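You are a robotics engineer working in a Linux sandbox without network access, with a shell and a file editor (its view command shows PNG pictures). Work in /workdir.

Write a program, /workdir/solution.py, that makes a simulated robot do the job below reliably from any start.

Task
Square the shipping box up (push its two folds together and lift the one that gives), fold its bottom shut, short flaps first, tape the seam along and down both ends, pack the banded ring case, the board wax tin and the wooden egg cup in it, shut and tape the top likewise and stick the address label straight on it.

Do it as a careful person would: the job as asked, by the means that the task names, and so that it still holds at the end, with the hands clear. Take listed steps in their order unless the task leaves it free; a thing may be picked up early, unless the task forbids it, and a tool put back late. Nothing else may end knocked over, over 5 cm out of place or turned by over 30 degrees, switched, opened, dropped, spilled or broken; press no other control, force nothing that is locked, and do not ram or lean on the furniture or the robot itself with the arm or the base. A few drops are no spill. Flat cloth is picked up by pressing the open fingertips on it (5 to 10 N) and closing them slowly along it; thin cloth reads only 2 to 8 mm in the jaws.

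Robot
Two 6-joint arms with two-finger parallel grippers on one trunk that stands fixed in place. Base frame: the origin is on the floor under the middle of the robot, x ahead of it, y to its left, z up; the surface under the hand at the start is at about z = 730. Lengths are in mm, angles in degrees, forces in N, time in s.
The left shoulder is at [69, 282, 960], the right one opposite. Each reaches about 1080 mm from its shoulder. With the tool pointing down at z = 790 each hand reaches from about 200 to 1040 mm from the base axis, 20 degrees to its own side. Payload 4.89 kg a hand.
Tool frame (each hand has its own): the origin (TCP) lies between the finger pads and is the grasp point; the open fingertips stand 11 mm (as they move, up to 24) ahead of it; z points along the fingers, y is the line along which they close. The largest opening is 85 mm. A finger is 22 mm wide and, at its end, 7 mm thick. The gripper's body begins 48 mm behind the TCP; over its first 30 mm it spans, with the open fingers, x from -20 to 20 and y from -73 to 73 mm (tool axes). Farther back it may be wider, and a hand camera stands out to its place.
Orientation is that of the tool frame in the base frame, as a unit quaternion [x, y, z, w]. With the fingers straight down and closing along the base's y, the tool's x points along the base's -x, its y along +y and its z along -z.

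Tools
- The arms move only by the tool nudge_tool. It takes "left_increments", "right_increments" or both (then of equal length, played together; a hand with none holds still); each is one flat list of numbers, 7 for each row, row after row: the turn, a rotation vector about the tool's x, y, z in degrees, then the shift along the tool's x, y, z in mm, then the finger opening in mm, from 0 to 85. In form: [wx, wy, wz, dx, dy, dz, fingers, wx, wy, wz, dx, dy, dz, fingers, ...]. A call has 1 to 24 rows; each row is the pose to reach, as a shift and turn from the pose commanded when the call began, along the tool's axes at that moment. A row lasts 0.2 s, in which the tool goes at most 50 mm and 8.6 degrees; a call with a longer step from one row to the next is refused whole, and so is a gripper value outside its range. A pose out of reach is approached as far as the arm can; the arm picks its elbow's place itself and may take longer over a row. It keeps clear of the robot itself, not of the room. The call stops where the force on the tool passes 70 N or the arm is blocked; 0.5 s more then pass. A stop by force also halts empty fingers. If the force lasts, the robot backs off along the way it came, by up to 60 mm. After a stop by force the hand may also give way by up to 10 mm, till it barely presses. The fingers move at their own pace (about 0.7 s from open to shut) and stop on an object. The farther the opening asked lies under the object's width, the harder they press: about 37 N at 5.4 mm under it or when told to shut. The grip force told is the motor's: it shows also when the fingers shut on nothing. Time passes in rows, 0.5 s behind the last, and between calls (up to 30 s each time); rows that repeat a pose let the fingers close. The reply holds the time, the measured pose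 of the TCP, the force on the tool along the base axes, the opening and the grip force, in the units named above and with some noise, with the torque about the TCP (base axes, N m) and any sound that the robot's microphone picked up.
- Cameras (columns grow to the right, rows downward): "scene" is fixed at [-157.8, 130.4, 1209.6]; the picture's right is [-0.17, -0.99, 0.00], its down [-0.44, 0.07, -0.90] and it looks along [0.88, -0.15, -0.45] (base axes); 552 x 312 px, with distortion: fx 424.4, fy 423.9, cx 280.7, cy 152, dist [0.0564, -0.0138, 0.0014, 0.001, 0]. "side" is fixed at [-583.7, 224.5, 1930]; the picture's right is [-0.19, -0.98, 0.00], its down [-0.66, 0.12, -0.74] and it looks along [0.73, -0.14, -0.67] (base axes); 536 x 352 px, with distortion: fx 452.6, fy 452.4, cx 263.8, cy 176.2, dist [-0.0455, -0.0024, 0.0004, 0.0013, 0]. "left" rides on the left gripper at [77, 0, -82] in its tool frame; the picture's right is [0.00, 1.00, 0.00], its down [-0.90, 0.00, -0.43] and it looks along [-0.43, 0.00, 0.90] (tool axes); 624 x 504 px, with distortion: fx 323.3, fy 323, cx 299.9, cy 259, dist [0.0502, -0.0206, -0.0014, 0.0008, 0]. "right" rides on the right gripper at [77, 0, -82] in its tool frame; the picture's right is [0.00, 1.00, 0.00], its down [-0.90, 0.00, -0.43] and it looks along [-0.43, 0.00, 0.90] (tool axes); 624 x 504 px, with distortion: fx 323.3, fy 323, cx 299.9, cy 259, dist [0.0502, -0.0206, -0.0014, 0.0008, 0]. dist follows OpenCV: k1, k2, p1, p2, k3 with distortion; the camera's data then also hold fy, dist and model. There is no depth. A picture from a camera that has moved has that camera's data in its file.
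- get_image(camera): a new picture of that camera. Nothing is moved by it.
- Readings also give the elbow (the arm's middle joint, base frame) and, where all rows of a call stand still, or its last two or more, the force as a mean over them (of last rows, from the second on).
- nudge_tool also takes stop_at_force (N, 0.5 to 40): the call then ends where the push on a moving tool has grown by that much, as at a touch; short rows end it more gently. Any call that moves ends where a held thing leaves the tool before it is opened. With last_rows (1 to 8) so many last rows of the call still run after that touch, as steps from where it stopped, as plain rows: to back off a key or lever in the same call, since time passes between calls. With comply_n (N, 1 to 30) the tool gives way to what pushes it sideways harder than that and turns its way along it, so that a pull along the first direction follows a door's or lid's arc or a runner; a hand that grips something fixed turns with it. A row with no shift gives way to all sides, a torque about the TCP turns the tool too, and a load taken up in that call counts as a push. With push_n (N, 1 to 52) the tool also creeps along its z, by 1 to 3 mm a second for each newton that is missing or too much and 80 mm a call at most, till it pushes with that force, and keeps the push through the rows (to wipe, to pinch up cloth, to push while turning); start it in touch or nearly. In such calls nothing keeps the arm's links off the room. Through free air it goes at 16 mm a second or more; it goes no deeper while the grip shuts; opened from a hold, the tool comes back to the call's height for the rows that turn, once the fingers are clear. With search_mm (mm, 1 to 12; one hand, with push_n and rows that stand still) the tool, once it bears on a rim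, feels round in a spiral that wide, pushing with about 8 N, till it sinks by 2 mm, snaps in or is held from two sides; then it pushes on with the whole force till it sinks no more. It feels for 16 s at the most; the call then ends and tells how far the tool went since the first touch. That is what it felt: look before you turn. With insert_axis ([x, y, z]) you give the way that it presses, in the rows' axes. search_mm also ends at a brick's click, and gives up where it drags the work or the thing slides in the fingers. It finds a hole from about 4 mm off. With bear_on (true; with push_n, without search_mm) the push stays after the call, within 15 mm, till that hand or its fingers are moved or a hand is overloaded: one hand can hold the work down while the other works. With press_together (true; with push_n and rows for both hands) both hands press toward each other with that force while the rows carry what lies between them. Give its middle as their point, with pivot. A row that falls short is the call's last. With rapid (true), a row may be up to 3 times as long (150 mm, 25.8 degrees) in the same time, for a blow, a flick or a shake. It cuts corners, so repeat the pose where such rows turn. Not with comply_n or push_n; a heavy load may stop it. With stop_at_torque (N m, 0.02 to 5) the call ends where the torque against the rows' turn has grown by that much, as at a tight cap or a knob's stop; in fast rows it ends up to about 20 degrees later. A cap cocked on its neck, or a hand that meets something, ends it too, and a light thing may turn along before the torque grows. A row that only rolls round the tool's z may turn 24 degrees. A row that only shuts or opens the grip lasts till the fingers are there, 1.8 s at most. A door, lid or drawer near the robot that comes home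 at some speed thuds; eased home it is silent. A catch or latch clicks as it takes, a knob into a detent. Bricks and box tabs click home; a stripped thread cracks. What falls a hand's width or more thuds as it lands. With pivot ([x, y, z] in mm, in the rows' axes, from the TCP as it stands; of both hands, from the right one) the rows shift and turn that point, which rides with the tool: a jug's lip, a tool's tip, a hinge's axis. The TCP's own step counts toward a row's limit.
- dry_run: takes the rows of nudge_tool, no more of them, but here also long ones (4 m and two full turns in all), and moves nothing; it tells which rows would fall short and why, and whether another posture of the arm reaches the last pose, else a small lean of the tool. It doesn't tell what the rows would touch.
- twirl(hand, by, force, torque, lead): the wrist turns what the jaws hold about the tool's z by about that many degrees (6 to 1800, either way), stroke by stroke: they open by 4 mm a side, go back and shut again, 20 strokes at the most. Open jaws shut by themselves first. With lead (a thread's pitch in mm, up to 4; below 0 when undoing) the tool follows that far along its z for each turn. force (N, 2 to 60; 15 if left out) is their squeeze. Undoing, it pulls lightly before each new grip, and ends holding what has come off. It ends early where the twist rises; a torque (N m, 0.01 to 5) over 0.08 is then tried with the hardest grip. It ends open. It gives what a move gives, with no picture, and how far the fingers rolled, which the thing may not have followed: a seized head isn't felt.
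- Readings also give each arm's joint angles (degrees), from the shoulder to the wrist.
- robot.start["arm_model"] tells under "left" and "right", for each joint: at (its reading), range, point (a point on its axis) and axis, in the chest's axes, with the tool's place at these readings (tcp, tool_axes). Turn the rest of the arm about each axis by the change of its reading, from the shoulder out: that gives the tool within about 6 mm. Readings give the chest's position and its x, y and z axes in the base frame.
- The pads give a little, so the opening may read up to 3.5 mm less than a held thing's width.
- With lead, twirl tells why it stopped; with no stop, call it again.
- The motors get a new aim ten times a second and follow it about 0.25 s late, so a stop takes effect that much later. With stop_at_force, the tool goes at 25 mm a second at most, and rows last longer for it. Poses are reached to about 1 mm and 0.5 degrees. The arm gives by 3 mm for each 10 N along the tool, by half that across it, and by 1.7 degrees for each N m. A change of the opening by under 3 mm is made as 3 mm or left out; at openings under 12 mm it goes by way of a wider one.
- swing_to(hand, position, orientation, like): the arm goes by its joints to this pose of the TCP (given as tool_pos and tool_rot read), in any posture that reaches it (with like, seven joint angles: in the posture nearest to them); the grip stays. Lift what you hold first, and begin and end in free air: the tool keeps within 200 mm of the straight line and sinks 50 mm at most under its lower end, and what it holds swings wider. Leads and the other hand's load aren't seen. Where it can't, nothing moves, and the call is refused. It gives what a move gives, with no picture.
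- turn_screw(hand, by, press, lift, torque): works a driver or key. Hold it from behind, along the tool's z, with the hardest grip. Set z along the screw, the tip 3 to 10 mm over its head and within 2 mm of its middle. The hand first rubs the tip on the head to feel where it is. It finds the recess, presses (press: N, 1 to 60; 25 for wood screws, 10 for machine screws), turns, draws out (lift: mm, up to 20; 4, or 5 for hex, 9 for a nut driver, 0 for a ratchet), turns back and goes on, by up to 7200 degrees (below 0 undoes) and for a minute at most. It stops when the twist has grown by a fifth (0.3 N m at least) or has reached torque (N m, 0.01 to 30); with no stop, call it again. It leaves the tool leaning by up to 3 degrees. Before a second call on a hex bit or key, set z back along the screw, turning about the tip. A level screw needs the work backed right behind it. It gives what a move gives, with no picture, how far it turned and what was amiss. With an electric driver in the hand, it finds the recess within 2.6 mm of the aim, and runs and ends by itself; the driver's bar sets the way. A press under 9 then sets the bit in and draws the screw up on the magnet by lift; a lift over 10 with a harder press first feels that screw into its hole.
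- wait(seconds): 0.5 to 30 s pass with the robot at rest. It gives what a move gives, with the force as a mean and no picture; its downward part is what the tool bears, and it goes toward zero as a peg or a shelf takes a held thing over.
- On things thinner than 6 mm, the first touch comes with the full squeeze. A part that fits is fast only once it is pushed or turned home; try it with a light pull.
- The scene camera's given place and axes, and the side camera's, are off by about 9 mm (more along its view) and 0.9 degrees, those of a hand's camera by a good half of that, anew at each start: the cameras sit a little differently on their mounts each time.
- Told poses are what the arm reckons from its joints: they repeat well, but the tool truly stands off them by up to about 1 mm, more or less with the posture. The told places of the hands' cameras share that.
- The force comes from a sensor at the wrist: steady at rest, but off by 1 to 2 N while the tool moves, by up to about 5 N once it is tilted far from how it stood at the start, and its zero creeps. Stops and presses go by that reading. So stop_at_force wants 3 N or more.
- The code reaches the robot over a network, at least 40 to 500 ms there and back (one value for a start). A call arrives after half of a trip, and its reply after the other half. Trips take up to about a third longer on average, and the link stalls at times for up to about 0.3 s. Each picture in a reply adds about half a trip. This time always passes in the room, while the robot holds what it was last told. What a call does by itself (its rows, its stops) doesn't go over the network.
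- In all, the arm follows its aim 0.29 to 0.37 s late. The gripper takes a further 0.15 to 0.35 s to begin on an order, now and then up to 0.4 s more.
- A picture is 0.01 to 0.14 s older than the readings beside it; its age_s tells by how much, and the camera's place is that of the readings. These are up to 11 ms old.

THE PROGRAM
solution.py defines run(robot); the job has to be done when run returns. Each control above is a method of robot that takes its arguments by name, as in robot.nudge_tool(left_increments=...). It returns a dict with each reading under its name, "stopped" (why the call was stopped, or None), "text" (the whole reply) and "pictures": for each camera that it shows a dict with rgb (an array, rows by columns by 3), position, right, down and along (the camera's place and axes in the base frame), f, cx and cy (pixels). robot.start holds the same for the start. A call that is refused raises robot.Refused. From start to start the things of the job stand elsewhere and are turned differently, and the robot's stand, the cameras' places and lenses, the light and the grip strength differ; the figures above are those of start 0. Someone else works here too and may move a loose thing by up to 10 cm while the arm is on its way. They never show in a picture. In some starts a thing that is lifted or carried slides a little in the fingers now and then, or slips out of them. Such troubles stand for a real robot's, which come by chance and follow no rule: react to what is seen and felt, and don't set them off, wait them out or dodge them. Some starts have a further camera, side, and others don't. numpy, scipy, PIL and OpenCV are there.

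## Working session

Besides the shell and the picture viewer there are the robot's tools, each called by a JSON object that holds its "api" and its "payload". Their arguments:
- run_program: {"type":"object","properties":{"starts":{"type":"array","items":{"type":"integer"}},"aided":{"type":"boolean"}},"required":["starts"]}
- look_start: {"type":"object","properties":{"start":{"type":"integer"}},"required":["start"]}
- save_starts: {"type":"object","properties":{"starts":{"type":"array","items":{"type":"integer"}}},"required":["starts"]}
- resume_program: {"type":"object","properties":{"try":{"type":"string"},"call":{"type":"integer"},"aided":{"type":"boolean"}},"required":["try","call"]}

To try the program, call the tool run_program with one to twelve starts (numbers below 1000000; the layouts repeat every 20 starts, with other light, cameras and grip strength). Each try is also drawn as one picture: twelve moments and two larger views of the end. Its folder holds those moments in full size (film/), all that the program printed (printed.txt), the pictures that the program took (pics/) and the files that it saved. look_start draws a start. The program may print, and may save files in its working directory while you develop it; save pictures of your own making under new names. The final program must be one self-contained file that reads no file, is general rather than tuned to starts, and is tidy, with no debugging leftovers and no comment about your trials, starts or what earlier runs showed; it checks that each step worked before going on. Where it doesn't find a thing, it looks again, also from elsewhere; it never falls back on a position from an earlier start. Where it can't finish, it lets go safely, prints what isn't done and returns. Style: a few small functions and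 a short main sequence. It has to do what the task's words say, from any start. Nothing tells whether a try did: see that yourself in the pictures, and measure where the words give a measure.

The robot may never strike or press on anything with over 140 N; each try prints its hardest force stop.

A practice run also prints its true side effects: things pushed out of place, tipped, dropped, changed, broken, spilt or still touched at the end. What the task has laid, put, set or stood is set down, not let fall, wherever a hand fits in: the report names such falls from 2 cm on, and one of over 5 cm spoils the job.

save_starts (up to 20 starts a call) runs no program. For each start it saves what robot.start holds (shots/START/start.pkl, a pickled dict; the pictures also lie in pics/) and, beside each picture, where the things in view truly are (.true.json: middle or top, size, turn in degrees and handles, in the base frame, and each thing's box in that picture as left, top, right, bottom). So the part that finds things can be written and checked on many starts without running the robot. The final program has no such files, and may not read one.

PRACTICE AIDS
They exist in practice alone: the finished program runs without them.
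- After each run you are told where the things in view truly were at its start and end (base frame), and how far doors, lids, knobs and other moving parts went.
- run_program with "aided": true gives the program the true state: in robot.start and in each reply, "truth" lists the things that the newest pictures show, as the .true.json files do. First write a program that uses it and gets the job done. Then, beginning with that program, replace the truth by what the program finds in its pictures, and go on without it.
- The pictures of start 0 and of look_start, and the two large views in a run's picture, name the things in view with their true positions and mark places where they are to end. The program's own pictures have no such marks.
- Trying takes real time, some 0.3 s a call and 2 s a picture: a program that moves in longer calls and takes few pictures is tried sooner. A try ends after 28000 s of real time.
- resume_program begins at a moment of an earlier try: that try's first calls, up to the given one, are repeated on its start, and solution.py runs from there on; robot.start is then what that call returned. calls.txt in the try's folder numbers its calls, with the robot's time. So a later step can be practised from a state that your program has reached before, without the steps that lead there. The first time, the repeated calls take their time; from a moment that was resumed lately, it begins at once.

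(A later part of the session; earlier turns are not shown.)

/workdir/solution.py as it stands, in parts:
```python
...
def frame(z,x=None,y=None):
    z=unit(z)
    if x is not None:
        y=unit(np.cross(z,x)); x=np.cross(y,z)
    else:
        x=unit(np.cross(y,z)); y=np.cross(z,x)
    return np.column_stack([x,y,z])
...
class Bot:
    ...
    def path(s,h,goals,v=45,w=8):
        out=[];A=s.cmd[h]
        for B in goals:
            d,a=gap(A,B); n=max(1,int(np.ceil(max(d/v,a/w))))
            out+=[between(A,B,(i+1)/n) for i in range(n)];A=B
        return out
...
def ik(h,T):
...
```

View /workdir/start0/pics/000_scene.png

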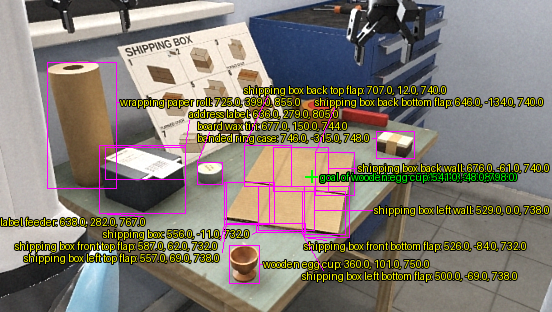

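View /workdir/runs/011_start12/film.png

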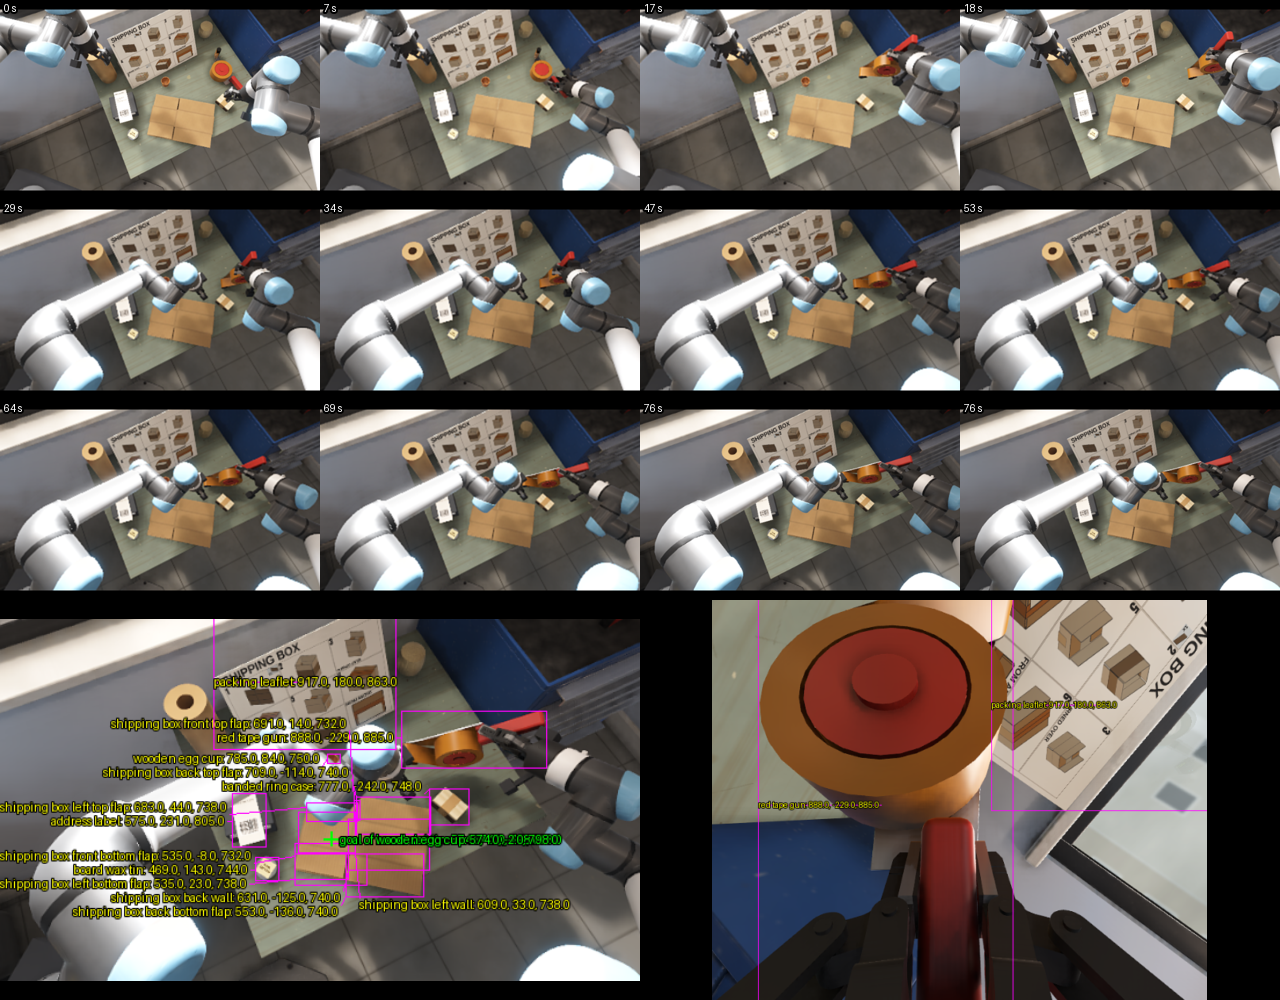

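```bash
cd /workdir && python3 dev/lay.py; ls tmp; cat shots/0/pics/000_scene.true.json | head -c 5000
```

```text
0 roll [725. 399.]  box 231,-385,22 case 520,-490,-87 tin 142,-210,68 cup -47,-469,-40 feeder 21,-144,5
1 roll [760. 435.]  box 356,-431,-17 case 581,-494,14 tin 64,-387,-109 cup -44,-470,-1 feeder 1,-244,12
2 roll [760. 293.]  box 309,-407,-36 case 513,-332,81 tin 104,-272,-85 cup 48,-457,-32 feeder 26,-151,-6
3 roll [796. 470.]  box 310,-385,0 case 537,-436,84 tin 98,-348,-45 cup -47,-467,31 feeder 35,-199,0 leaflet 320,-57,0
4 roll [760. 293.]  box 221,-423,-23 case 544,-505,211 tin 150,-187,-135 cup -45,-463,-84 feeder 9,-224,-13
5 roll [796. 329.]  box 290,-399,26 case 552,-462,49 tin 3,-484,104 cup -18,-372,214 feeder 10,-228,-4
6 roll [760. 435.]  box 310,-385,0 case 524,-501,142 tin 59,-319,1 cup 60,-418,90 feeder 35,-199,0 leaflet 320,-56,0
7 roll [796. 399.]  box 223,-397,-15 case 598,-491,-26 tin -23,-424,129 cup -52,-311,174 feeder 12,-175,23
8 roll [760. 435.]  box 235,-387,196 case 615,-498,158 tin -40,-474,-25 cup -56,-377,201 feeder 35,-199,0 leaflet 320,-56,0
9 roll [725. 399.]  box 294,-294,27 case 431,-441,40 tin 73,-442,-61 cup 45,-344,222 feeder -11,-185,-1
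10 roll [866. 399.]  box 353,-397,-21 case 538,-494,207 tin 122,-348,2 cup 19,-460,195 feeder 9,-230,0
11 roll [725. 329.]  box 328,-404,-1 case 539,-410,72 tin 75,-451,170 cup -7,-427,125 feeder 44,-296,-6 gun 586,-276,100
12 roll [725. 399.]  box 253,-398,-37 case 490,-416,110 tin 0,-362,123 cup 265,-180,72 feeder 13,-221,-10 gun 574,-291,96 leaflet 291,-19,5
13 roll [690. 364.]  box 344,-417,-14 case 380,-245,80 tin 35,-458,-78 cup 54,-312,-103 feeder 27,-156,2 leaflet 318,-27,3
14 roll [796. 399.]  box 309,-385,0 case 525,-495,-1 tin 103,-364,153 cup -40,-317,140 feeder 35,-199,0
15 roll [689. 293.]  box 236,-402,27 case 477,-411,123 tin 9,-467,62 cup 223,-199,-35 feeder 25,-194,-1 gun 571,-341,112
16 roll [831. 364.]  box 350,-362,35 case 590,-486,161 tin 73,-310,204 cup -7,-403,-85 feeder 4,-183,7
17 roll [725. 399.]  box 354,-389,-12 case 565,-446,76 tin 5,-398,-96 cup 148,-237,163 feeder 26,-168,-3 leaflet 322,-45,0
18 roll [725. 399.]  box 303,-323,86 case 465,-338,82 tin 44,-494,82 cup 85,-407,-128 feeder 59,-252,3 gun 567,-339,103
19 roll [760. 435.]  box 243,-403,-4 case 526,-488,202 tin -8,-431,70 cup 195,-238,-104 feeder 16,-189,3
a.png
b.png
{"time_s": 0.0, "things": [{"name": "shipping box", "centre": [556.0, -11.0, 732.0], "size": [190.0, 91.0, 4.0], "yaw": -23.0, "tilt": 0, "foot_top_z": [730.0, 733.0], "box": [256, 223, 305, 232]}, {"name": "banded ring case", "centre": [746.0, -315.0, 748.0], "size": [76.0, 50.0, 37.0], "yaw": -132.0, "tilt": 0, "foot_top_z": [730.0, 767.0], "box": [376, 131, 414, 158]}, {"name": "shipping box inside", "top": [541.0, -48.0, 798.0], "size": [178.0, 118.0], "yaw": -23.0}, {"name": "board wax tin", "centre": [677.0, 150.0, 744.0], "size": [56.0, 56.0, 28.0], "yaw": 23.0, "tilt": 0, "foot_top_z": [730.0, 758.0], "box": [197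, 162, 222, 184]}, {"name": "wooden egg cup", "centre": [360.0, 101.0, 750.0], "size": [46.0, 45.0, 40.0], "yaw": -85.0, "tilt": 0, "foot_top_z": [730.0, 770.0], "box": [229, 245, 259, 283]}, {"name": "address label", "centre": [636.0, 279.0, 805.0], "size": [62.0, 160.0, 0.0], "yaw": -40.0, "tilt": 0, "foot_top_z": [804.0, 806.0], "box": [105, 147, 185, 179]}, {"name": "wrapping paper roll", "centre": [725.0, 399.0, 855.0], "size": [92.0, 92.0, 250.0], "yaw": -45.0, "tilt": 0, "foot_top_z": [730.0, 980.0], "box": [47, 62, 116, 188]}, {"name": "shipping box back bottom flap", "centre": [646.0, -134.0, 740.0], "handles": [[665.0, -169.0, 740.0]], "moves": "turns", "axis": [0.92, -0.38, 0.0], "pivot": [659.0, -103.0, 740.0], "now": 0.0, "shut_open": [90.0, 0.0], "box": [315, 152, 354, 195]}, {"name": "shipping box back wall", "centre": [676.0, -61.0, 740.0], "moves": "turns", "axis": [-0.38, -0.92, 0.0], "pivot": [764.0, -98.0, 738.0], "now": 178.0, "shut_open": [90.0, 0.0], "box": [273, 147, 328, 191]}, {"name": "label feeder", "centre": [638.0, 282.0, 767.0], "size": [120.0, 118.0, 75.0], "yaw": -40.0, "tilt": 0, "foot_top_z": [730.0, 805.0], "box": [99, 145, 185, 213]}, {"name": "shipping box front bottom flap", "centre": [526.0, -84.0, 732.0], "handles": [[488.0, -95.0, 732.0]], "moves": "turns", "axis": [-0.92, 0.38, 0.0], "pivot": [539.0, -53.0, 732.0], "now": 0.0, "shut_open": [90.0, 0.0], "box": [304, 186, 349, 237]}, {"name": "shipping box left bottom flap", "centre": [500.0, -69.0, 738.0], "handles": [[509.0, -100.0, 739.0]], "moves": "turns", "axis": [0.92, -0.38, 0.03], "pivot": [513.0, -38.0, 738.0], "now": 0.0, "shut_open": [90.0, 0.0], "box": [302, 191, 345, 234]}, {"name": "shipping box left wall", "centre": [529.0, 0.0, 738.0], "moves": "turns", "axis": [-0.38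, -0.92, 0.0], "pivot": [589.0, -25.0, 738.0], "now": 2.0, "shut_open": [90.0, 0.0], "box": [258, 186, 314, 230]}, {"name": "shipping box back top flap", "centre": [707.0, 12.0, 740.0], "handles": [[716.0, 35.0, 740.0]], "moves": "turns", "axis": [-0.92, 0.38, 0.0], "pivot": [694.0, -19.0, 740.0], "now": 0.0, "shut_open": [90.0, 0.0], "box": [244, 145, 291, 186]}, {"name": "shipping box front top flap", "centre": [587.0, 62.0, 732.0], "handles": [[596.0, 84.0, 732.0]], "moves": "turns", "axis": [0.92, -0.38, 0.0], "pivot": [574.0, 31.0, 732.0], "now": 0.0, "shut_open": [90.0, 0.0], "box": [224, 182, 269, 224]}, {"name": "shipping box left top flap", "centre": [557.0, 69.0, 738.0], "handles": [[567.0, 92.0, 738.0]], "moves": "turns", "axis": [-0.92, 0.38, -0.03], "pivot": [545.0, 39.0, 738.0], "now": 0.0, "shut_open": [90.0, 0.0], "box": [226, 182, 274, 223]}]}
```

```bash
cd /workdir && cat runs/008_start7/printed.txt | cut -c1-260 | tail -40; tail -5 runs/008_start7/calls.txt | cut -c1-200; wc -l runs/008_start7/calls.txt; grep -n . runs/007_start7/printed.txt | cut -c1-260 | head -30
```

```text
stopped left stopped in row 9 (left hand): the force on the tool changed by as much [12.5  0.4]
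pin [ 0.5 -1.6  0.3] [ 0.4  0.1 -0.5]   T bw=123.0 lw=57.0 rw=57.0 ([640.0, 17.0, 732.0], -60.0, 0)
[49.7, 54.0, 0.0, 104.4, 175.5, 148.7, -110.2]
pin [-0.3 -1.6  2.2] [ 0.3  0.1 -0.6]   T bw=123.0 lw=57.0 rw=57.0 ([640.0, 17.0, 732.0], -60.0, 0)
100 [-0.4 -0.9  2.6] [ 1.5  0.5 -0.9]   T bw=80.2 lw=99.8 rw=99.8 ([640.0, 19.0, 732.0], -59.0, 0)
off [-0.4 -1.   2.5] [ 0.  -0.1 -0.2]   T bw=123.0 lw=57.0 rw=57.0 ([640.0, 19.0, 732.0], -59.0, 0)
115 [-0.6 -0.9  2.6] [ 1.9 -0.1  0.4]   T bw=65.4 lw=114.6 rw=114.6 ([640.0, 20.0, 732.0], -59.0, 0)
off [-0.6 -1.1  2.6] [ 0.2  0.2 -0.4]   T bw=116.2 ltf=1.3 lw=63.8 rw=63.8 ([640.0, 20.0, 732.0], -59.0, 0)
130 [-0.3 -0.8  2.5] [ 1.8 -0.9  1.3]   T bw=50.4 lw=129.6 rw=129.6 ([640.0, 20.0, 732.0], -59.0, 0)
off [-0.3 -0.9  2.6] [ 0.1  0.3 -0.2]   T bw=101.5 ltf=1.4 lw=78.5 rw=78.5 ([640.0, 20.0, 732.0], -59.0, 0)
145 [-1.1 -1.3  2. ] [17.1 -6.2 27.3]   T btf=-4.8 bw=45.0 lw=135.0 rw=135.0 ([637.0, 28.0, 732.0], -56.0, 0)
stopped right stopped in row 4 (right hand): the held thing left the tool; the comma [164.6   0.1]
off [ 0.2 -1.5  0. ] [ 1.   0.6 -0.5]   T btf=-1.3 bw=51.4 lw=128.6 rw=128.6 ([637.0, 29.0, 732.0], -56.0, 1)
73 98.8 s wait
74 98.8 s get_image
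75 100.7 s nudge_tool
76 101.7 s wait
77 101.8 s get_image
77 runs/008_start7/calls.txt
1:0 [-27.    0.3   6.9] [31.4 -0.5  0.3] [-107.5    0.3   25.1] [232.1  -0.3  27.5]   T bw=177.0 lw=3.0 rw=3.0 ([639.0, 19.0, 732.0], -60.0, 0)
2:4 [-27.1   0.4   6.9] [27.7 -0.4 -0.2] [-107.6    0.3   25.1] [232.2  -0.4  29.6]   T bw=176.0 lw=4.0 rw=4.0 ([639.0, 19.0, 732.0], -60.0, 0)
3:7 [-18.7  -1.    4.5] [18.9 -0.  -0.2] [-107.9    0.4   25. ] [231.5  -0.4  36.3]   T bw=173.2 lw=6.8 rw=6.8 ([639.0, 20.0, 732.0], -60.0, 0)
4:12 [-12.5   0.5   2.8] [12.4 -0.1 -0.3] [-108.9    0.3   25.1] [229.8   0.1  45. ]   T bw=170.8 lw=9.2 rw=9.2 ([638.0, 20.0, 733.0], -60.0, 1)
5:20 [-11.5   0.2   2.9] [12.6  0.   0.4] [-110.8    0.3   24.9] [226.6  -0.3  60.9]   T bw=167.4 lw=12.6 rw=12.6 ([638.0, 21.0, 735.0], -60.0, 2)
6:30 [-9.1  0.3  2.1] [ 9.1 -0.5  1.1] [-111.8    0.5   24.9] [216.9   0.4  80.5]   T bw=152.7 lw=27.4 rw=27.4 ([638.0, 22.0, 732.0], -60.0, 0)
7:45 [-12.   -0.5  -0.9] [14.2 -1.   7.8] [-120.    -0.2   25.9] [199.5   0.4 104.6]   T bw=137.9 lw=42.1 rw=42.1 ([636.0, 23.0, 735.0], -60.0, 2)
8:60 [-4.6 -0.5 -1.1] [ 4.4 -0.6  1.9] [-117.7    0.1   26.1] [167.7   0.5 121.9]   T bw=116.7 lw=63.3 rw=63.3 ([638.0, 20.0, 736.0], -60.0, 2)
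9:75 [-3.4 -0.4 -1.1] [ 2.9 -0.2  1.2] [-117.     0.1   26.6] [136.1   0.1 133.3]   T bw=100.5 lw=79.5 rw=79.5 ([639.0, 19.0, 736.0], -60.0, 3)
10:90 [-8.8 -0.3 -1.3] [8.9 0.1 0. ] [-118.4   -0.    26.9] [104.4  -0.1 137.5]   T bw=86.5 lw=93.5 rw=93.5 ([638.0, 20.0, 737.0], -60.0, 3)
11:100 [-29.3  -0.2   0.8] [30.  -0.4  0.5] [-123.3    0.7   29.4] [ 89.8   0.3 136.7]   T bw=80.2 lw=99.8 rw=99.8 ([636.0, 24.0, 739.0], -60.0, 4)
12:110 [-48.9   1.6   3.1] [47.2 -2.2  7.8] [-131.    -2.7   29.2] [ 75.2   0.1 135. ]   T bw=71.8 lw=108.2 rw=108.2 ([636.0, 23.0, 740.0], -59.0, 5)
13:off [-1.5 -0.5 -0.7] [ 0.5 -0.1 -0.4] [-116.8    0.2   26.9] [130.   -0.1 142.9]   T bw=99.9 lw=80.1 rw=80.1 ([639.0, 19.0, 741.0], -60.0, 0)
14:off [-1.  -0.4 -0.1] [ 0.1  0.3 -0.1] [-116.7    0.2   27.1] [249.6   0.1 122.5]   T bw=123.0 lw=57.0 rw=57.0 ([640.0, 18.0, 732.0], -60.0, 0)
15:   T bw=123.0 lw=57.0 rw=57.0 ([640.0, 18.0, 732.0], -60.0, 0)
16:   T bw=123.0 lw=57.0 rw=57.0 ([640.0, 18.0, 732.0], -60.0, 0)
```

View /workdir/runs/008_start7/film.png

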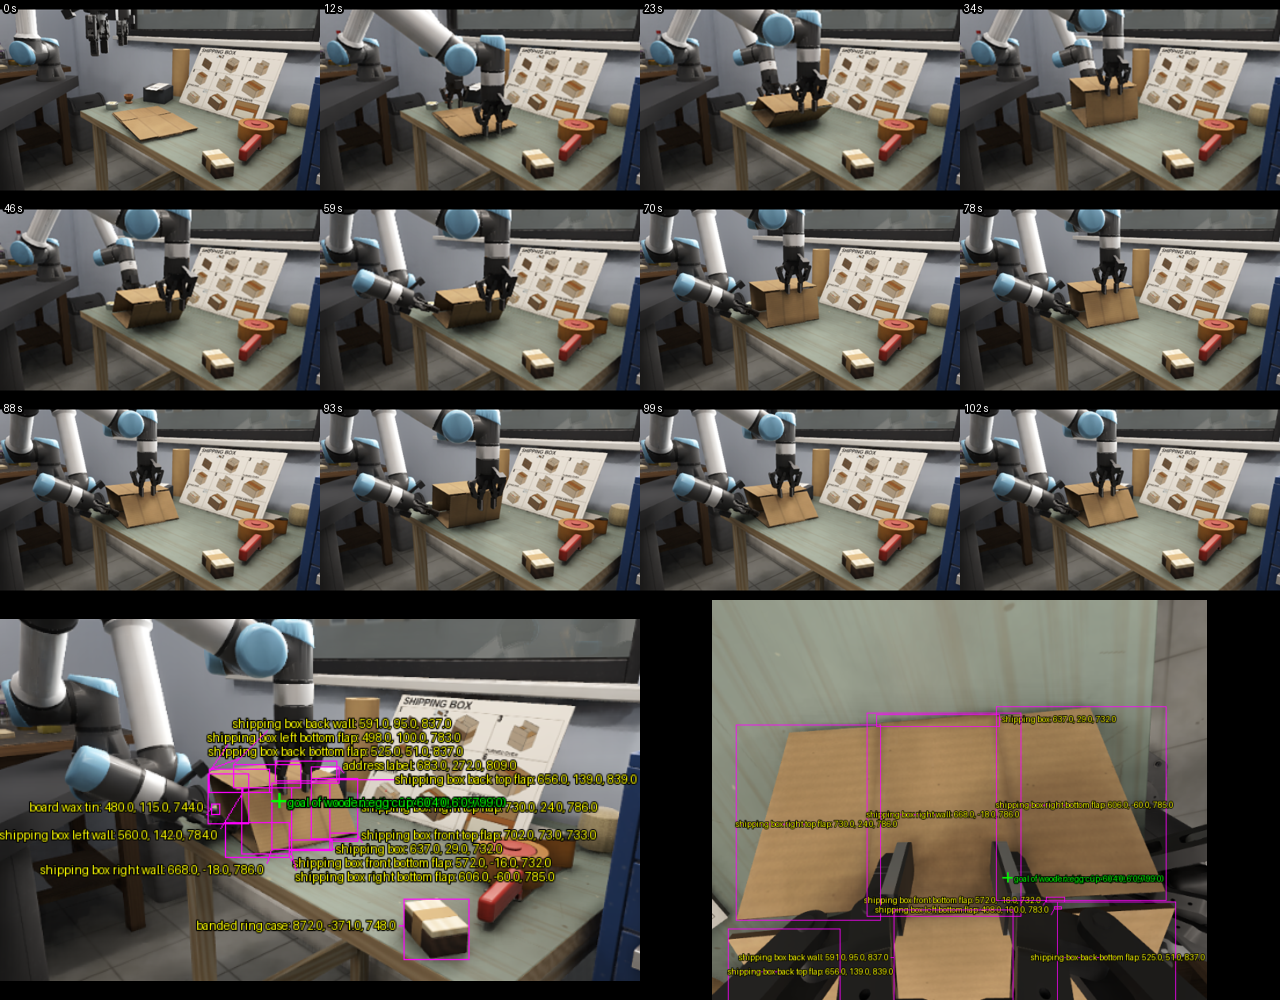

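```bash
cd /workdir && sed -n 60,77p runs/008_start7/calls.txt && cat > dev/base.py <<'EOF'
import cv2
import numpy as np
from scipy.spatial.transform import Rotation

HANDS = ("left", "right")
TABLE = 730.0


# ---------------------------------------------------------------- geometry

def unit(v):
    return np.asarray(v, float) / np.linalg.norm(v)


def shift(x=0.0, y=0.0, z=0.0):
    T = np.eye(4)
    T[:3, 3] = x, y, z
    return T


def turn(axis, degrees):
    T = np.eye(4)
    T[:3, :3] = Rotation.from_euler(axis, degrees, degrees=True).as_matrix()
    return T


def place(x, y, z, yaw=0.0):
    return shift(x, y, z) @ turn("z", yaw)


def inv(T):
    return np.linalg.inv(T)


def apply(T, points):
    return np.asarray(points, float) @ T[:3, :3].T + T[:3, 3]


def yaw_of(T):
    return np.degrees(np.arctan2(T[1, 0], T[0, 0]))


def wrap(angle, period=360.0):
    return (angle + period / 2) % period - period / 2


def sin(degrees):
    return np.sin(np.radians(degrees))


def cos(degrees):
    return np.cos(np.radians(degrees))


def apart(A, B):
    """Distance and angle between two poses."""
    return np.linalg.norm(A[:3, 3] - B[:3, 3]), np.degrees(Rotation.from_matrix(A[:3, :3].T @ B[:3, :3]).magnitude())


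def fingertips(opening):
    """How far the fingertips stand ahead of the TCP."""
    return np.sqrt(57.5 ** 2 - (opening / 2 - 5.5) ** 2) - 33


def tool(point, lean=0.0, side=0.0, opening=0.0, roll=0.0, edge=0.0):
    """Tool pose with the fingertips at a point and the wrist leaning toward the bearing `side`.

    With no roll the camera is on the side leant to; `edge` picks a point along the tool's x.
    """
    return (shift(*point) @ turn("z", side) @ turn("y", lean) @ turn("x", 180) @ turn("z", roll)
            @ shift(-edge, 0, -fingertips(opening)))


# ---------------------------------------------------------------- arms

MIRROR = np.diag([1.0, -1.0, 1.0, 1.0])
LIMITS = np.array([[-170, 170], [-95, 112], [2, 164], [-66, 273], [-170, 170], [-175, 175]])


def joints(hand, T):
    """Joint angles for a tool pose, in the arm's usual posture."""
    T = shift(-60, 420, -960) @ (MIRROR @ T @ MIRROR if hand == "left" else T)
    wrist = T[:3, 3] - 242 * T[:3, 2]
    q1 = np.degrees(np.arctan2(wrist[1], wrist[0]) - np.arcsin(134 / np.hypot(*wrist[:2])))
    T = turn("z", -q1) @ T
    x, z = T[:3, 0], T[:3, 2]
    a = unit(np.cross([0, 1, 0], z))
    c = T[:3, 3] - 242 * z + 100 * a
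    q3 = np.arccos(np.clip((c[0] ** 2 + c[2] ** 2 - 425 ** 2 - 392 ** 2) / (2 * 425 * 392), -1, 1))
    q2 = np.arctan2(c[0], c[2]) - np.arctan2(392 * np.sin(q3), 425 + 392 * np.cos(q3))
    q4 = (np.degrees(q2 + q3 + np.arctan2(-a[2], -a[0])) + 66) % 360 - 66
    return np.array([q1, *np.degrees([q2, q3]), q4, *np.degrees([np.arccos(z[1]), np.arctan2(x @ np.cross(z, a), x @ a)])])


def attitude(hand, q):
    """Tool orientation for joint angles."""
    T = turn("z", q[0]) @ turn("y", q[1] + q[2] - q[3]) @ turn("x", 90 - q[4]) @ turn("z", -q[5]) @ turn("y", 180)
    return MIRROR @ T @ MIRROR if hand == "left" else T


def between(hand, A, B, s):
    """A pose on the way from A to B; wide turns follow the joints, which keeps the wrist within its range."""
    if apart(A, B)[1] > 40:
        T = attitude(hand, (1 - s) * joints(hand, A) + s * joints(hand, B))
    else:
        T = A.copy()
        T[:3, :3] = A[:3, :3] @ Rotation.from_rotvec(s * Rotation.from_matrix(A[:3, :3].T @ B[:3, :3]).as_rotvec()).as_matrix()
    T[:3, 3] = (1 - s) * A[:3, 3] + s * B[:3, 3]
    return T


class Arms:
    """Moves the hands through poses given in the base frame."""

    def __init__(self, robot):
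        self.robot = robot
        self.reply = robot.start
        self.aim = {h: self.pose(h) for h in HANDS}
        self.opening = {h: min(85.0, self.width(h)) for h in HANDS}

    def pose(self, hand):
        T = shift(*self.reply[hand + "_tool_pos"])
        T[:3, :3] = Rotation.from_quat(self.reply[hand + "_tool_rot"]).as_matrix()
        return T

    def width(self, hand):
        return self.reply[hand + "_gripper_width"]

    def force(self, hand):
        return np.array(self.reply.get(hand + "_mean force", self.reply[hand + "_wrist_force"]))

    def rest(self, seconds=0.5):
        self.reply = self.robot.wait(seconds=seconds)

    def rows(self, paths, step, swing):
        """Cuts the ways through the waypoints into rows, the hands keeping pace with each other."""
        rows = [{h: self.aim[h] for h in paths}]
        for k in range(max(map(len, paths.values()))):
            start = rows[-1]
            goal = {h: p[min(k, len(p) - 1)] for h, p in paths.items()}
            count = 1
            while True:
                leg = [start] + [{h: between(h, start[h], goal[h], (i + 1) / count) for h in paths} for i in range(count)]
                excess = max(max(d / step, a / swing) for p, q in zip(leg, leg[1:]) for d, a in (apart(p[h], q[h]) for h in paths))
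                if excess <= 1.001 or count > 200:
                    break
                count = max(count + 1, int(count * excess))
            rows += leg[1:]
        return rows[1:]

    def move(self, step=40.0, swing=8.0, opening=None, touch=None, **paths):
        """Plays the waypoints; returns None at their end, or why the robot stopped."""
        paths = {h: p if isinstance(p, list) else [p] for h, p in paths.items()}
        if opening is not None:
            self.opening.update({h: opening for h in paths})
        rows = self.rows(paths, step, swing)
        while rows:
            batch, rows = rows[:24], rows[24:]
            call = {} if touch is None else {"stop_at_force": touch}
            for h in paths:
                steps = [inv(self.aim[h]) @ row[h] for row in batch]
                call[h + "_increments"] = [float(v) for D in steps for v in (
                    *Rotation.from_matrix(D[:3, :3]).as_rotvec(degrees=True), *D[:3, 3], self.opening[h])]
            self.reply = self.robot.nudge_tool(**call)
            stopped = self.reply["stopped"]
            for h in paths:
                self.aim[h] = self.pose(h) if stopped else batch[-1][h]
            if stopped:
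                if touch is None: print("STOPPED", stopped)
                if touch is not None or "left the tool" not in stopped:
                    return stopped
                nearest = np.argmin([sum(sum(apart(row[h], self.aim[h])) for h in paths) for row in batch])
                rows = batch[nearest + 1:] + rows
            if "sound" in self.reply["text"]: print("SOUND", [l for l in self.reply["text"].splitlines() if "sound" in l])
            for h in paths:
                if apart(self.aim[h], self.pose(h))[0] > 12: print("SHORT", h, np.array(apart(self.aim[h], self.pose(h))), self.reply[h + "_joint angles"])
        return None

    def settle(self):
        """Takes the measured poses as the commanded ones; for hands that touch nothing."""
        self.aim = {h: self.pose(h) for h in HANDS}

EOF
cat > dev/dbg.py <<'EOF'
np.set_printoptions(precision=1, suppress=True, linewidth=200)
def truth(rep):
    return {t['name']:t for t in (rep['truth']['things'] if isinstance(rep['truth'],dict) else rep['truth'])}
def parts(robot,cam='scene',tag=''):
    t=truth(robot.get_image(camera=cam))
    s=' '.join(f"{''.join(w[0] for w in n.split()[2:])}={v['now']:.0f}" for n,v in sorted(t.items()) if 'now' in v and (abs(v['now'])>0.5))
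    b=t.get('shipping box')
    print(tag,'T',s,(b['centre'],b['yaw'],b['tilt']) if b else '')
    return t
def rep(arms,tag,B=np.eye(4),cam='scene'):
    arms.rest()
    s=f"{tag} L{arms.force('left')@B[:3,:3]} R{arms.force('right')@B[:3,:3]}"
    if cam: return parts(arms.robot,cam,s)
    print(s)
EOF
cat > dev/e6.py <<'EOF'
def clamp(B, lean, gap, opening=50):
    """Hands on the two end walls of the box at B (z up), `gap` off them."""
    out={}
    for h in HANDS:
        s=1 if (B[1,0]>0)==(h=='left') else -1
        out[h]=B@turn('x',lean)@tool((s*(95+gap),0,0),14,0 if s>0 else 180,opening,edge=-11)
    return out
def run(robot):
    a=Arms(robot)
    B0=place(640,20,730,-59)
    a.move(left=[shift(0,0,8)@a.aim['left'],B0@shift(0,-90,20)@inv(B0)@a.aim['left'],B0@shift(-60,-90,200)@inv(B0)@a.aim['left']],right=B0@shift(40,0,100)@inv(B0)@a.aim['right'])
    a.settle()
    B=B0@shift(13,0,65)
    c=clamp(B,60,40)
    a.move(opening=50,**{h:[shift(0,0,120)@c[h],c[h]] for h in HANDS}); rep(a,'near',B)
    print(a.reply['left_joint angles'],a.reply['right_joint angles'])
    for g in (8,0,-2,-3):
        a.move(step=6,**clamp(B,60,g)); rep(a,g,B)
    hold={h:inv(B)@a.aim[h] for h in HANDS}
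    W=place(650,-80,730,-90)
    way=[shift(0,0,80)@B]+[W@shift(0,0,150)@turn('x',-t) for t in (0,30,60,90)]+[W@shift(0,0,120)@turn('x',-90)]
    for k,P in enumerate(way):
        a.move(step=20,swing=6,**{h:P@hold[h] for h in HANDS}); rep(a,k,W)
    print(a.reply['left_joint angles'],a.reply['right_joint angles'])
    E=W@shift(0,0,111.5)@turn('x',-90)
    a.move(step=4,**{h:E@hold[h] for h in HANDS}); rep(a,'down',W)
    a.move(step=5,**clamp(W@shift(0,0,111.5),-30,25)); rep(a,'open',W)
    a.move(**{h:shift(0,0,200)@a.aim[h] for h in HANDS}); rep(a,'up',W)
EOF
cat dev/base.py dev/dbg.py dev/e6.py > solution.py && python3 -c "
from solution import *
import sys; sys.path.insert(0,'dev'); import lib0
B=place(640,20,730,-59)@shift(13,0,65)
c=clamp(B,60,0)
W=place(650,-80,730,-90)
for h in HANDS:
    print(h,joints(h,c[h]),lib0.ik(h,c[h]),apart(attitude(h,joints(h,c[h])),c[h])[1]); print(c[h])
    for t in (0,30,60,90): print(joints(h,W@shift(0,0,150)@turn('x',-t)@inv(B)@c[h]))
"

```

```text
60 77.1 s nudge_tool
61 78.2 s wait
62 78.3 s get_image
63 81.8 s nudge_tool
64 82.9 s wait
65 83.0 s get_image
66 86.9 s nudge_tool
67 87.9 s wait
68 88.0 s get_image
69 92.1 s nudge_tool
70 93.2 s wait
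71 93.2 s get_image
72 97.7 s nudge_tool
73 98.8 s wait
74 98.8 s get_image
75 100.7 s nudge_tool
76 101.7 s wait
77 101.8 s get_image
left [ 34.7  50.7 117.8 217.9 131.8 -52.4] [ 34.7  50.7 117.8 217.9 131.8 -52.4] 4.54736043915039e-14
[[ -0.3   0.4   0.8 576.4]
 [  0.9   0.3   0.2  95.9]
 [ -0.1   0.9  -0.5 803.9]
 [  0.    0.    0.    1. ]]
[ 26.1  41.  116.4 217.9  98.7 -77.2]
[ 21.9  28.7 108.7 170.1  87.5 -71.1]
[ 17.8  31.8  88.3 124.4  76.7 -71.6]
[ 15.   47.   59.   80.2  68.9 -76.1]
right [   4.3   52.3  112.7  217.9   53.6 -106.2] [   4.3   52.3  112.7  217.9   53.6 -106.2] 3.612812392140227e-14
[[  0.7  -0.4   0.6 690.5]
 [ -0.7  -0.3   0.6 -94. ]
 [ -0.1  -0.9  -0.5 803.9]
 [  0.    0.    0.    1. ]]
[  5.5  36.4 131.1 228.1  80.8 -87.2]
[  4.5  20.7 121.6 173.2  78.3 -86. ]
[  3.5  24.   99.6 124.5  76.  -86.4]
[  2.9  39.6  71.3  81.6  74.6 -87.4]
```

{"api": "resume_program", "payload": {"try": "runs/008_start7", "call": 70, "aided": true}}

```text
start 7: the program ran to its end; ended at 135 s after 43 calls; force stops 0; side effects: none; picture: runs/012_start7/film.png
truly, at the start (base frame, mm): shipping box middle [640.0, 17.0, 732.0], turned -60.0 degrees; banded ring case middle [872.0, -371.0, 748.0], turned -71.0 degrees; shipping box inside top [606.0, -3.0, 798.0], turned -60.0 degrees; board wax tin middle [480.0, 115.0, 744.0], turned 84.0 degrees; wooden egg cup middle [539.0, 216.0, 750.0], turned 129.0 degrees; address label middle [680.0, 264.0, 805.0], turned -22.0 degrees; label feeder middle [681.0, 267.0, 767.0], turned -22.0 degrees; shipping box back bottom flap middle [637.0, -135.0, 740.0], turned to 0.0 degrees (shut 90.0, open 0.0); shipping box right bottom flap middle [656.0, -159.0, 734.0], turned to -0.0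 degrees (shut 90.0, open 0.0); shipping box left wall middle [625.0, 43.0, 738.0], turned to 2.0 degrees (shut 90.0, open 0.0); shipping box left bottom flap middle [560.0, 5.0, 738.0], turned to 0.0 degrees (shut 90.0, open 0.0); shipping box left top flap middle [690.0, 81.0, 738.0], turned to 0.0 degrees (shut 90.0, open 0.0); shipping box back wall middle [705.0, -95.0, 740.0], turned to 178.0 degrees (shut 90.0, open 0.0); shipping box right wall middle [721.0, -122.0, 734.0], turned to 2.0 degrees (shut 90.0, open 0.0); shipping box front bottom flap middle [572.0, -23.0, 732.0], turned to 0.0 degrees (shut 90.0, open 0.0); shipping box front top flap middle [708.0, 57.0, 732.0], turned to 0.0 degrees (shut 90.0, open 0.0)
truly, at the end (base frame, mm): shipping box middle [585.0, -78.0, 841.0], turned -90.0 degrees; banded ring case middle [872.0, -371.0, 748.0], turned -71.0 degrees; shipping box inside top [652.0, -78.0, 881.0], turned -90.0 degrees; board wax tin middle [480.0, 115.0, 744.0], turned 84.0 degrees; wooden egg cup middle [539.0, 216.0, 750.0], turned 129.0 degrees; address label middle [680.0, 264.0, 805.0], turned -22.0 degrees; shipping box left bottom flap middle [652.0, 16.0, 916.0], turned to 1.4 degrees (shut 90.0, open 0.0); shipping box right bottom flap middle [652.0, -176.0, 916.0], turned to 1.4 degrees (shut 90.0, open 0.0); shipping box back bottom flap middle [719.0, -81.0, 920.0], turned to 0.6 degrees (shut 90.0, open 0.0); shipping box front bottom flap middle [586.0, -78.0, 920.0], turned to 0.4 degrees (shut 90.0, open 0.0); shipping box left wall middle [652.0, 17.0, 841.0], turned to 88.2 degrees (shut 90.0, open 0.0); shipping box right wall middle [653.0, -177.0, 841.0], turned to 88.2 degrees (shut 90.0, open 0.0); shipping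 box back wall middle [719.0, -81.0, 841.0], turned to 91.8 degrees (shut 90.0, open 0.0); shipping box left top flap middle [652.0, 16.0, 767.0], turned to 1.4 degrees (shut 90.0, open 0.0); shipping box right top flap middle [652.0, -177.0, 767.0], turned to -0.0 degrees (shut 90.0, open 0.0); shipping box back top flap middle [720.0, -81.0, 763.0], turned to -0.7 degrees (shut 90.0, open 0.0)
truly, parts that move: shipping box back bottom flap turns from 90 (shut) to 0 (open) degrees: 0 at the start, -0.1 to 0.6 on the way, 0.6 at the end; shipping box right bottom flap turns from 90 (shut) to 0 (open) degrees: -0 at the start, -0 to 9.7 on the way, 1.4 at the end; shipping box left wall turns from 90 (shut) to 0 (open) degrees: 2 at the start, 2 to 129.6 on the way, 88.2 at the end; shipping box left bottom flap turns from 90 (shut) to 0 (open) degrees: 0 at the start, 0 to 9.4 on the way, 1.4 at the end; shipping box left top flap turns from 90 (shut) to 0 (open) degrees: 0 at the start, 0 to 3.8 on the way, 1.4 at the end; shipping box back wall turns from 90 (shut) to 0 (open) degrees: 178 at the start, 50.4 to 178 on the way, 91.8 at the end; shipping box right wall turns from 90 (shut) to 0 (open) degrees: 2 at the start, 2 to 129.6 on the way, 88.2 at the end; shipping box front bottom flap turns from 90 (shut) to 0 (open) degrees: 0 at the start, 0 to 0.4 on the way, 0.4 at the end
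near L[-0.2 -1.9 -0.9] R[ 3.4 -0.1  1. ] T bw=102 ltf=1 lw=78 rw=78 ([640.0, 20.0, 732.0], -59.0, 0)
[32.6, 49.9, 0.0, 123.9, 224.2, 130.4, -54.0] [0.3, 52.0, 0.0, 111.7, 214.5, 50.5, -109.3]
8 L[-8.6 -1.3 -0.7] R[10.8 -1.2  2.4] T bw=96 lbf=8 ltf=1 lw=84 rbf=8 rw=84 ([643.0, 19.0, 732.0], -61.0, 0)
0 L[-21.   -1.5  -1.9] R[24.2 -0.8  0.2] T bw=92 lbf=9 ltf=1 lw=88 rbf=9 rw=88 ([647.0, 10.0, 733.0], -61.0, 1)
-2 L[-24.7  -2.4  -1.9] R[27.8  0.5 -0.2] T bw=91 lbf=9 ltf=1 lw=89 rbf=9 rw=89 ([647.0, 10.0, 733.0], -60.0, 1)
-3 L[-27.4  -3.2  -1.8] R[30.4  0.9 -0.1] T bw=91 lbf=9 ltf=1 lw=89 rbf=10 rw=89 ([648.0, 9.0, 733.0], -60.0, 1)
0 L[-22.6 -17.8  -2.1] R[26.2 17.1 -0.5] T bw=90 lbf=9 ltf=1 lw=90 rbf=10 rw=90 ([647.0, 9.0, 813.0], -60.0, 1)
1 L[-28.4  -4.9  -1.7] R[30.1  3.9  0.1] T bw=91 lbf=9 ltf=1 lw=89 rbf=10 rw=89 ([652.0, -80.0, 818.0], -91.0, 0)
2 L[-26.9  -3.3  -0.6] R[27.9  2.5 -0.7] T bw=91 lbf=9 ltf=1 lw=89 rbf=10 rw=89 ([621.0, -80.0, 825.0], -91.0, 29)
3 L[-25.7  -1.6   1.2] R[26.4  1.5 -2. ] T bw=91 lbf=9 ltf=1 lw=89 rbf=9 rw=89 ([597.0, -80.0, 846.0], -91.0, 60)
4 L[-23.4  -0.2   1.8] R[24.9 -0.1 -3.8] T bw=91 lbf=9 ltf=1 lw=89 rbf=9 rw=89 ([588.0, -80.0, 877.0], -90.0, 89)
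5 L[-24.1  -0.    2.5] R[25.6 -0.1 -3.3] T bw=90 lbf=9 ltf=1 lw=90 rbf=9 rw=90 ([588.0, -80.0, 847.0], -90.0, 89)
[13.7, 47.1, 0.0, 63.8, 85.9, 66.2, -76.3] [1.6, 40.8, 0.0, 74.1, 85.2, 72.4, -87.4]
down L[-21.7   0.3   9.5] R[26.1 -0.1  0.1] T bw=90 ftf=1 lbf=9 ltf=1 lw=90 rbf=10 rw=90 ([588.0, -81.0, 843.0], -90.0, 90)
open L[1.1 0.3 0.5] R[ 0.3 -0.3 -1.7] T bbf=1 btf=-1 bw=92 ftf=1 lbf=1 ltf=1 lw=88 rbf=1 rw=88 ([585.0, -78.0, 841.0], -90.0, 90)
up L[ 0.7 -0.2  0.6] R[ 0.6 -0.7 -2.2] T bbf=1 btf=-1 bw=92 ftf=1 lbf=1 ltf=1 lw=88 rbf=1 rw=88 ([585.0, -78.0, 841.0], -90.0, 90)
```

View /workdir/runs/012_start7/film.png

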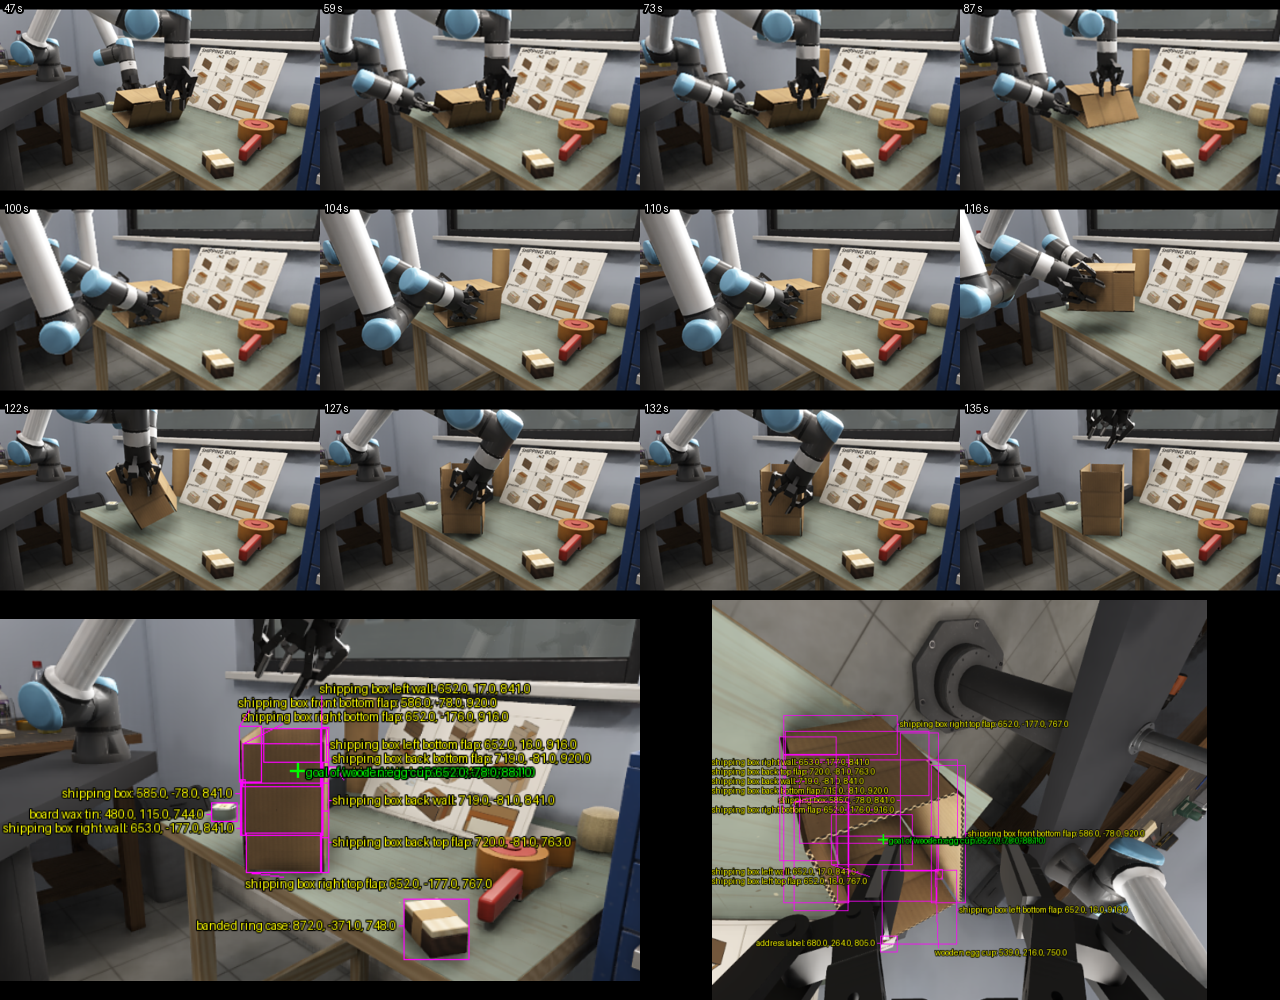

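```bash
cd /workdir && tail -4 runs/012_start7/calls.txt && ls runs/012_start7/pics | head -50
```

```text
110 132.4 s get_image
111 134.1 s nudge_tool
112 135.2 s wait
113 135.3 s get_image
093_scene.json
093_scene.png
096_scene.json
096_scene.png
099_scene.json
099_scene.png
102_scene.json
102_scene.png
105_scene.json
105_scene.png
108_scene.json
108_scene.png
111_scene.json
111_scene.png
114_scene.json
114_scene.png
117_scene.json
117_scene.png
120_scene.json
120_scene.png
123_scene.json
123_scene.png
126_scene.json
126_scene.png
129_scene.json
129_scene.png
132_scene.json
132_scene.png
```

```bash
cd /workdir && cat > dev/e7.py <<'EOF'
def sides(B, axis):
    """Which hand takes which side of the box along an axis: bearing of that side in the box frame."""
    s=B[1,axis]>0
    return {h:90*axis+(0 if s==(h=='left') else 180) for h in HANDS}
def clamp(B, lean, gap, opening=50):
    return {h:B@turn('x',lean)@turn('z',s)@tool((98.5+gap,0,0),26,0,opening,edge=-11) for h,s in sides(B,0).items()}
def folder(B, axis, angle, r=42, off=0, lean=35):
    hinge=np.array([(97,42),(67,45.5)][axis])
    p=hinge+r*np.array([-sin(angle),cos(angle)])+(off+1.5+11*abs(cos(angle+lean)))*np.array([cos(angle),sin(angle)])
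    return {h:B@turn('z',s)@tool((p[0],0,p[1]),lean) for h,s in sides(B,axis).items()}
def seq(*L): return {h:[l[h] for l in L] for h in HANDS}
def up(c,z): return {h:shift(0,0,z)@T for h,T in c.items()}
def run(robot):
    a=Arms(robot)
    B=place(652,-80,841.5,-90)
    a.move(opening=50,**seq(up(clamp(B,0,30),150),clamp(B,0,30))); rep(a,'near',B)
    for g in (4,0,-2,-3):
        a.move(step=6,**clamp(B,0,g)); rep(a,g,B,cam=None)
    hold={h:inv(B)@a.aim[h] for h in HANDS}
    W=place(630,-60,841.5,-135)
    for k,P in enumerate([shift(0,0,15)@B,shift(0,0,15)@W,W]):
        a.move(step=15,swing=6,**{h:P@hold[h] for h in HANDS}); rep(a,k,W)
    B=W
    a.move(step=5,**clamp(B,0,30)); rep(a,'open',W)
    a.move(opening=0,**seq(up(clamp(B,0,30),60),folder(B,0,0,off=25))); rep(a,'ready',W); print(a.reply['left_joint angles'],a.reply['right_joint angles'])
    last=0
    for top in (0,45,90,110,130):
        a.move(step=6,**seq(*[folder(B,0,t) for t in range(last,top+1,5)])); rep(a,top,W); last=top
    a.move(step=10,**seq(*[folder(B,0,t) for t in range(130,59,-10)])); rep(a,'back',W)
    a.move(**up(a.aim,110))
    a.move(**seq(up(folder(B,1,0,off=25),80),folder(B,1,0,off=25))); rep(a,'ready',W); print(a.reply['left_joint angles'],a.reply['right_joint angles'])
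    last=0
    for top in (0,45,75,90):
        a.move(step=6,**seq(*[folder(B,1,t,r=36) for t in range(last,top+1,5)])); rep(a,top,W); last=top
    a.move(step=10,**seq(*[folder(B,1,t,r=36) for t in range(90,0,-10)])); rep(a,'back',W)
    a.move(**up(a.aim,110))
    a.move(right=tool((650,-420,1000),0,-90))
    top=lambda z: B@tool((0,0,z),0,0,60)
    a.move(left=top(140),opening=60); print(a.reply['left_joint angles'])
    for z in (70,55,51,49,47,45,43,40,36):
        a.move(left=top(z),step=5); rep(a,('press',z),W)
    a.move(left=top(140),step=10); rep(a,'off',W)
EOF
cat dev/base.py dev/dbg.py dev/e7.py > solution.py && python3 -c "
from solution import *
B=place(630,-60,841.5,-135)
for c in (clamp(B,0,30),folder(B,0,0,off=25),folder(B,0,130),folder(B,1,0,off=25),folder(B,1,90)):
    print([joints(h,c[h]) for h in HANDS])
print(joints('left',B@tool((0,0,50),0,0,60)))
"

```

```text
[array([  12.3,   50.9,   58.5,   94.6,   68.4, -125.5]), array([  6.7,  14.9, 133.4, 169.2,  74.2, -35.4])]
[array([  10.4,   50.4,   46.9,   75.7,   61.8, -130.1]), array([  3.7,   3.1, 134.1, 164.9,  67.8, -35.7])]
[array([  15. ,   47.8,   61.3,   89.8,   60.2, -125.1]), array([ 10.2,  20.2, 125.8, 175.9,  70.9, -29.7])]
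[array([ 21.7,  15.2, 119.8, 167.7,  76.9, -19.4]), array([   3.5,   42.4,   60.1,   77.6,   64.6, -137.3])]
[array([ 24.9,  27.2, 108.4, 168.9,  78.6, -16.7]), array([   8.1,   38.4,   72.8,   88.3,   62.7, -132.5])]
[ 29.7  38.8  71.9 110.7  90.   74.7]
```

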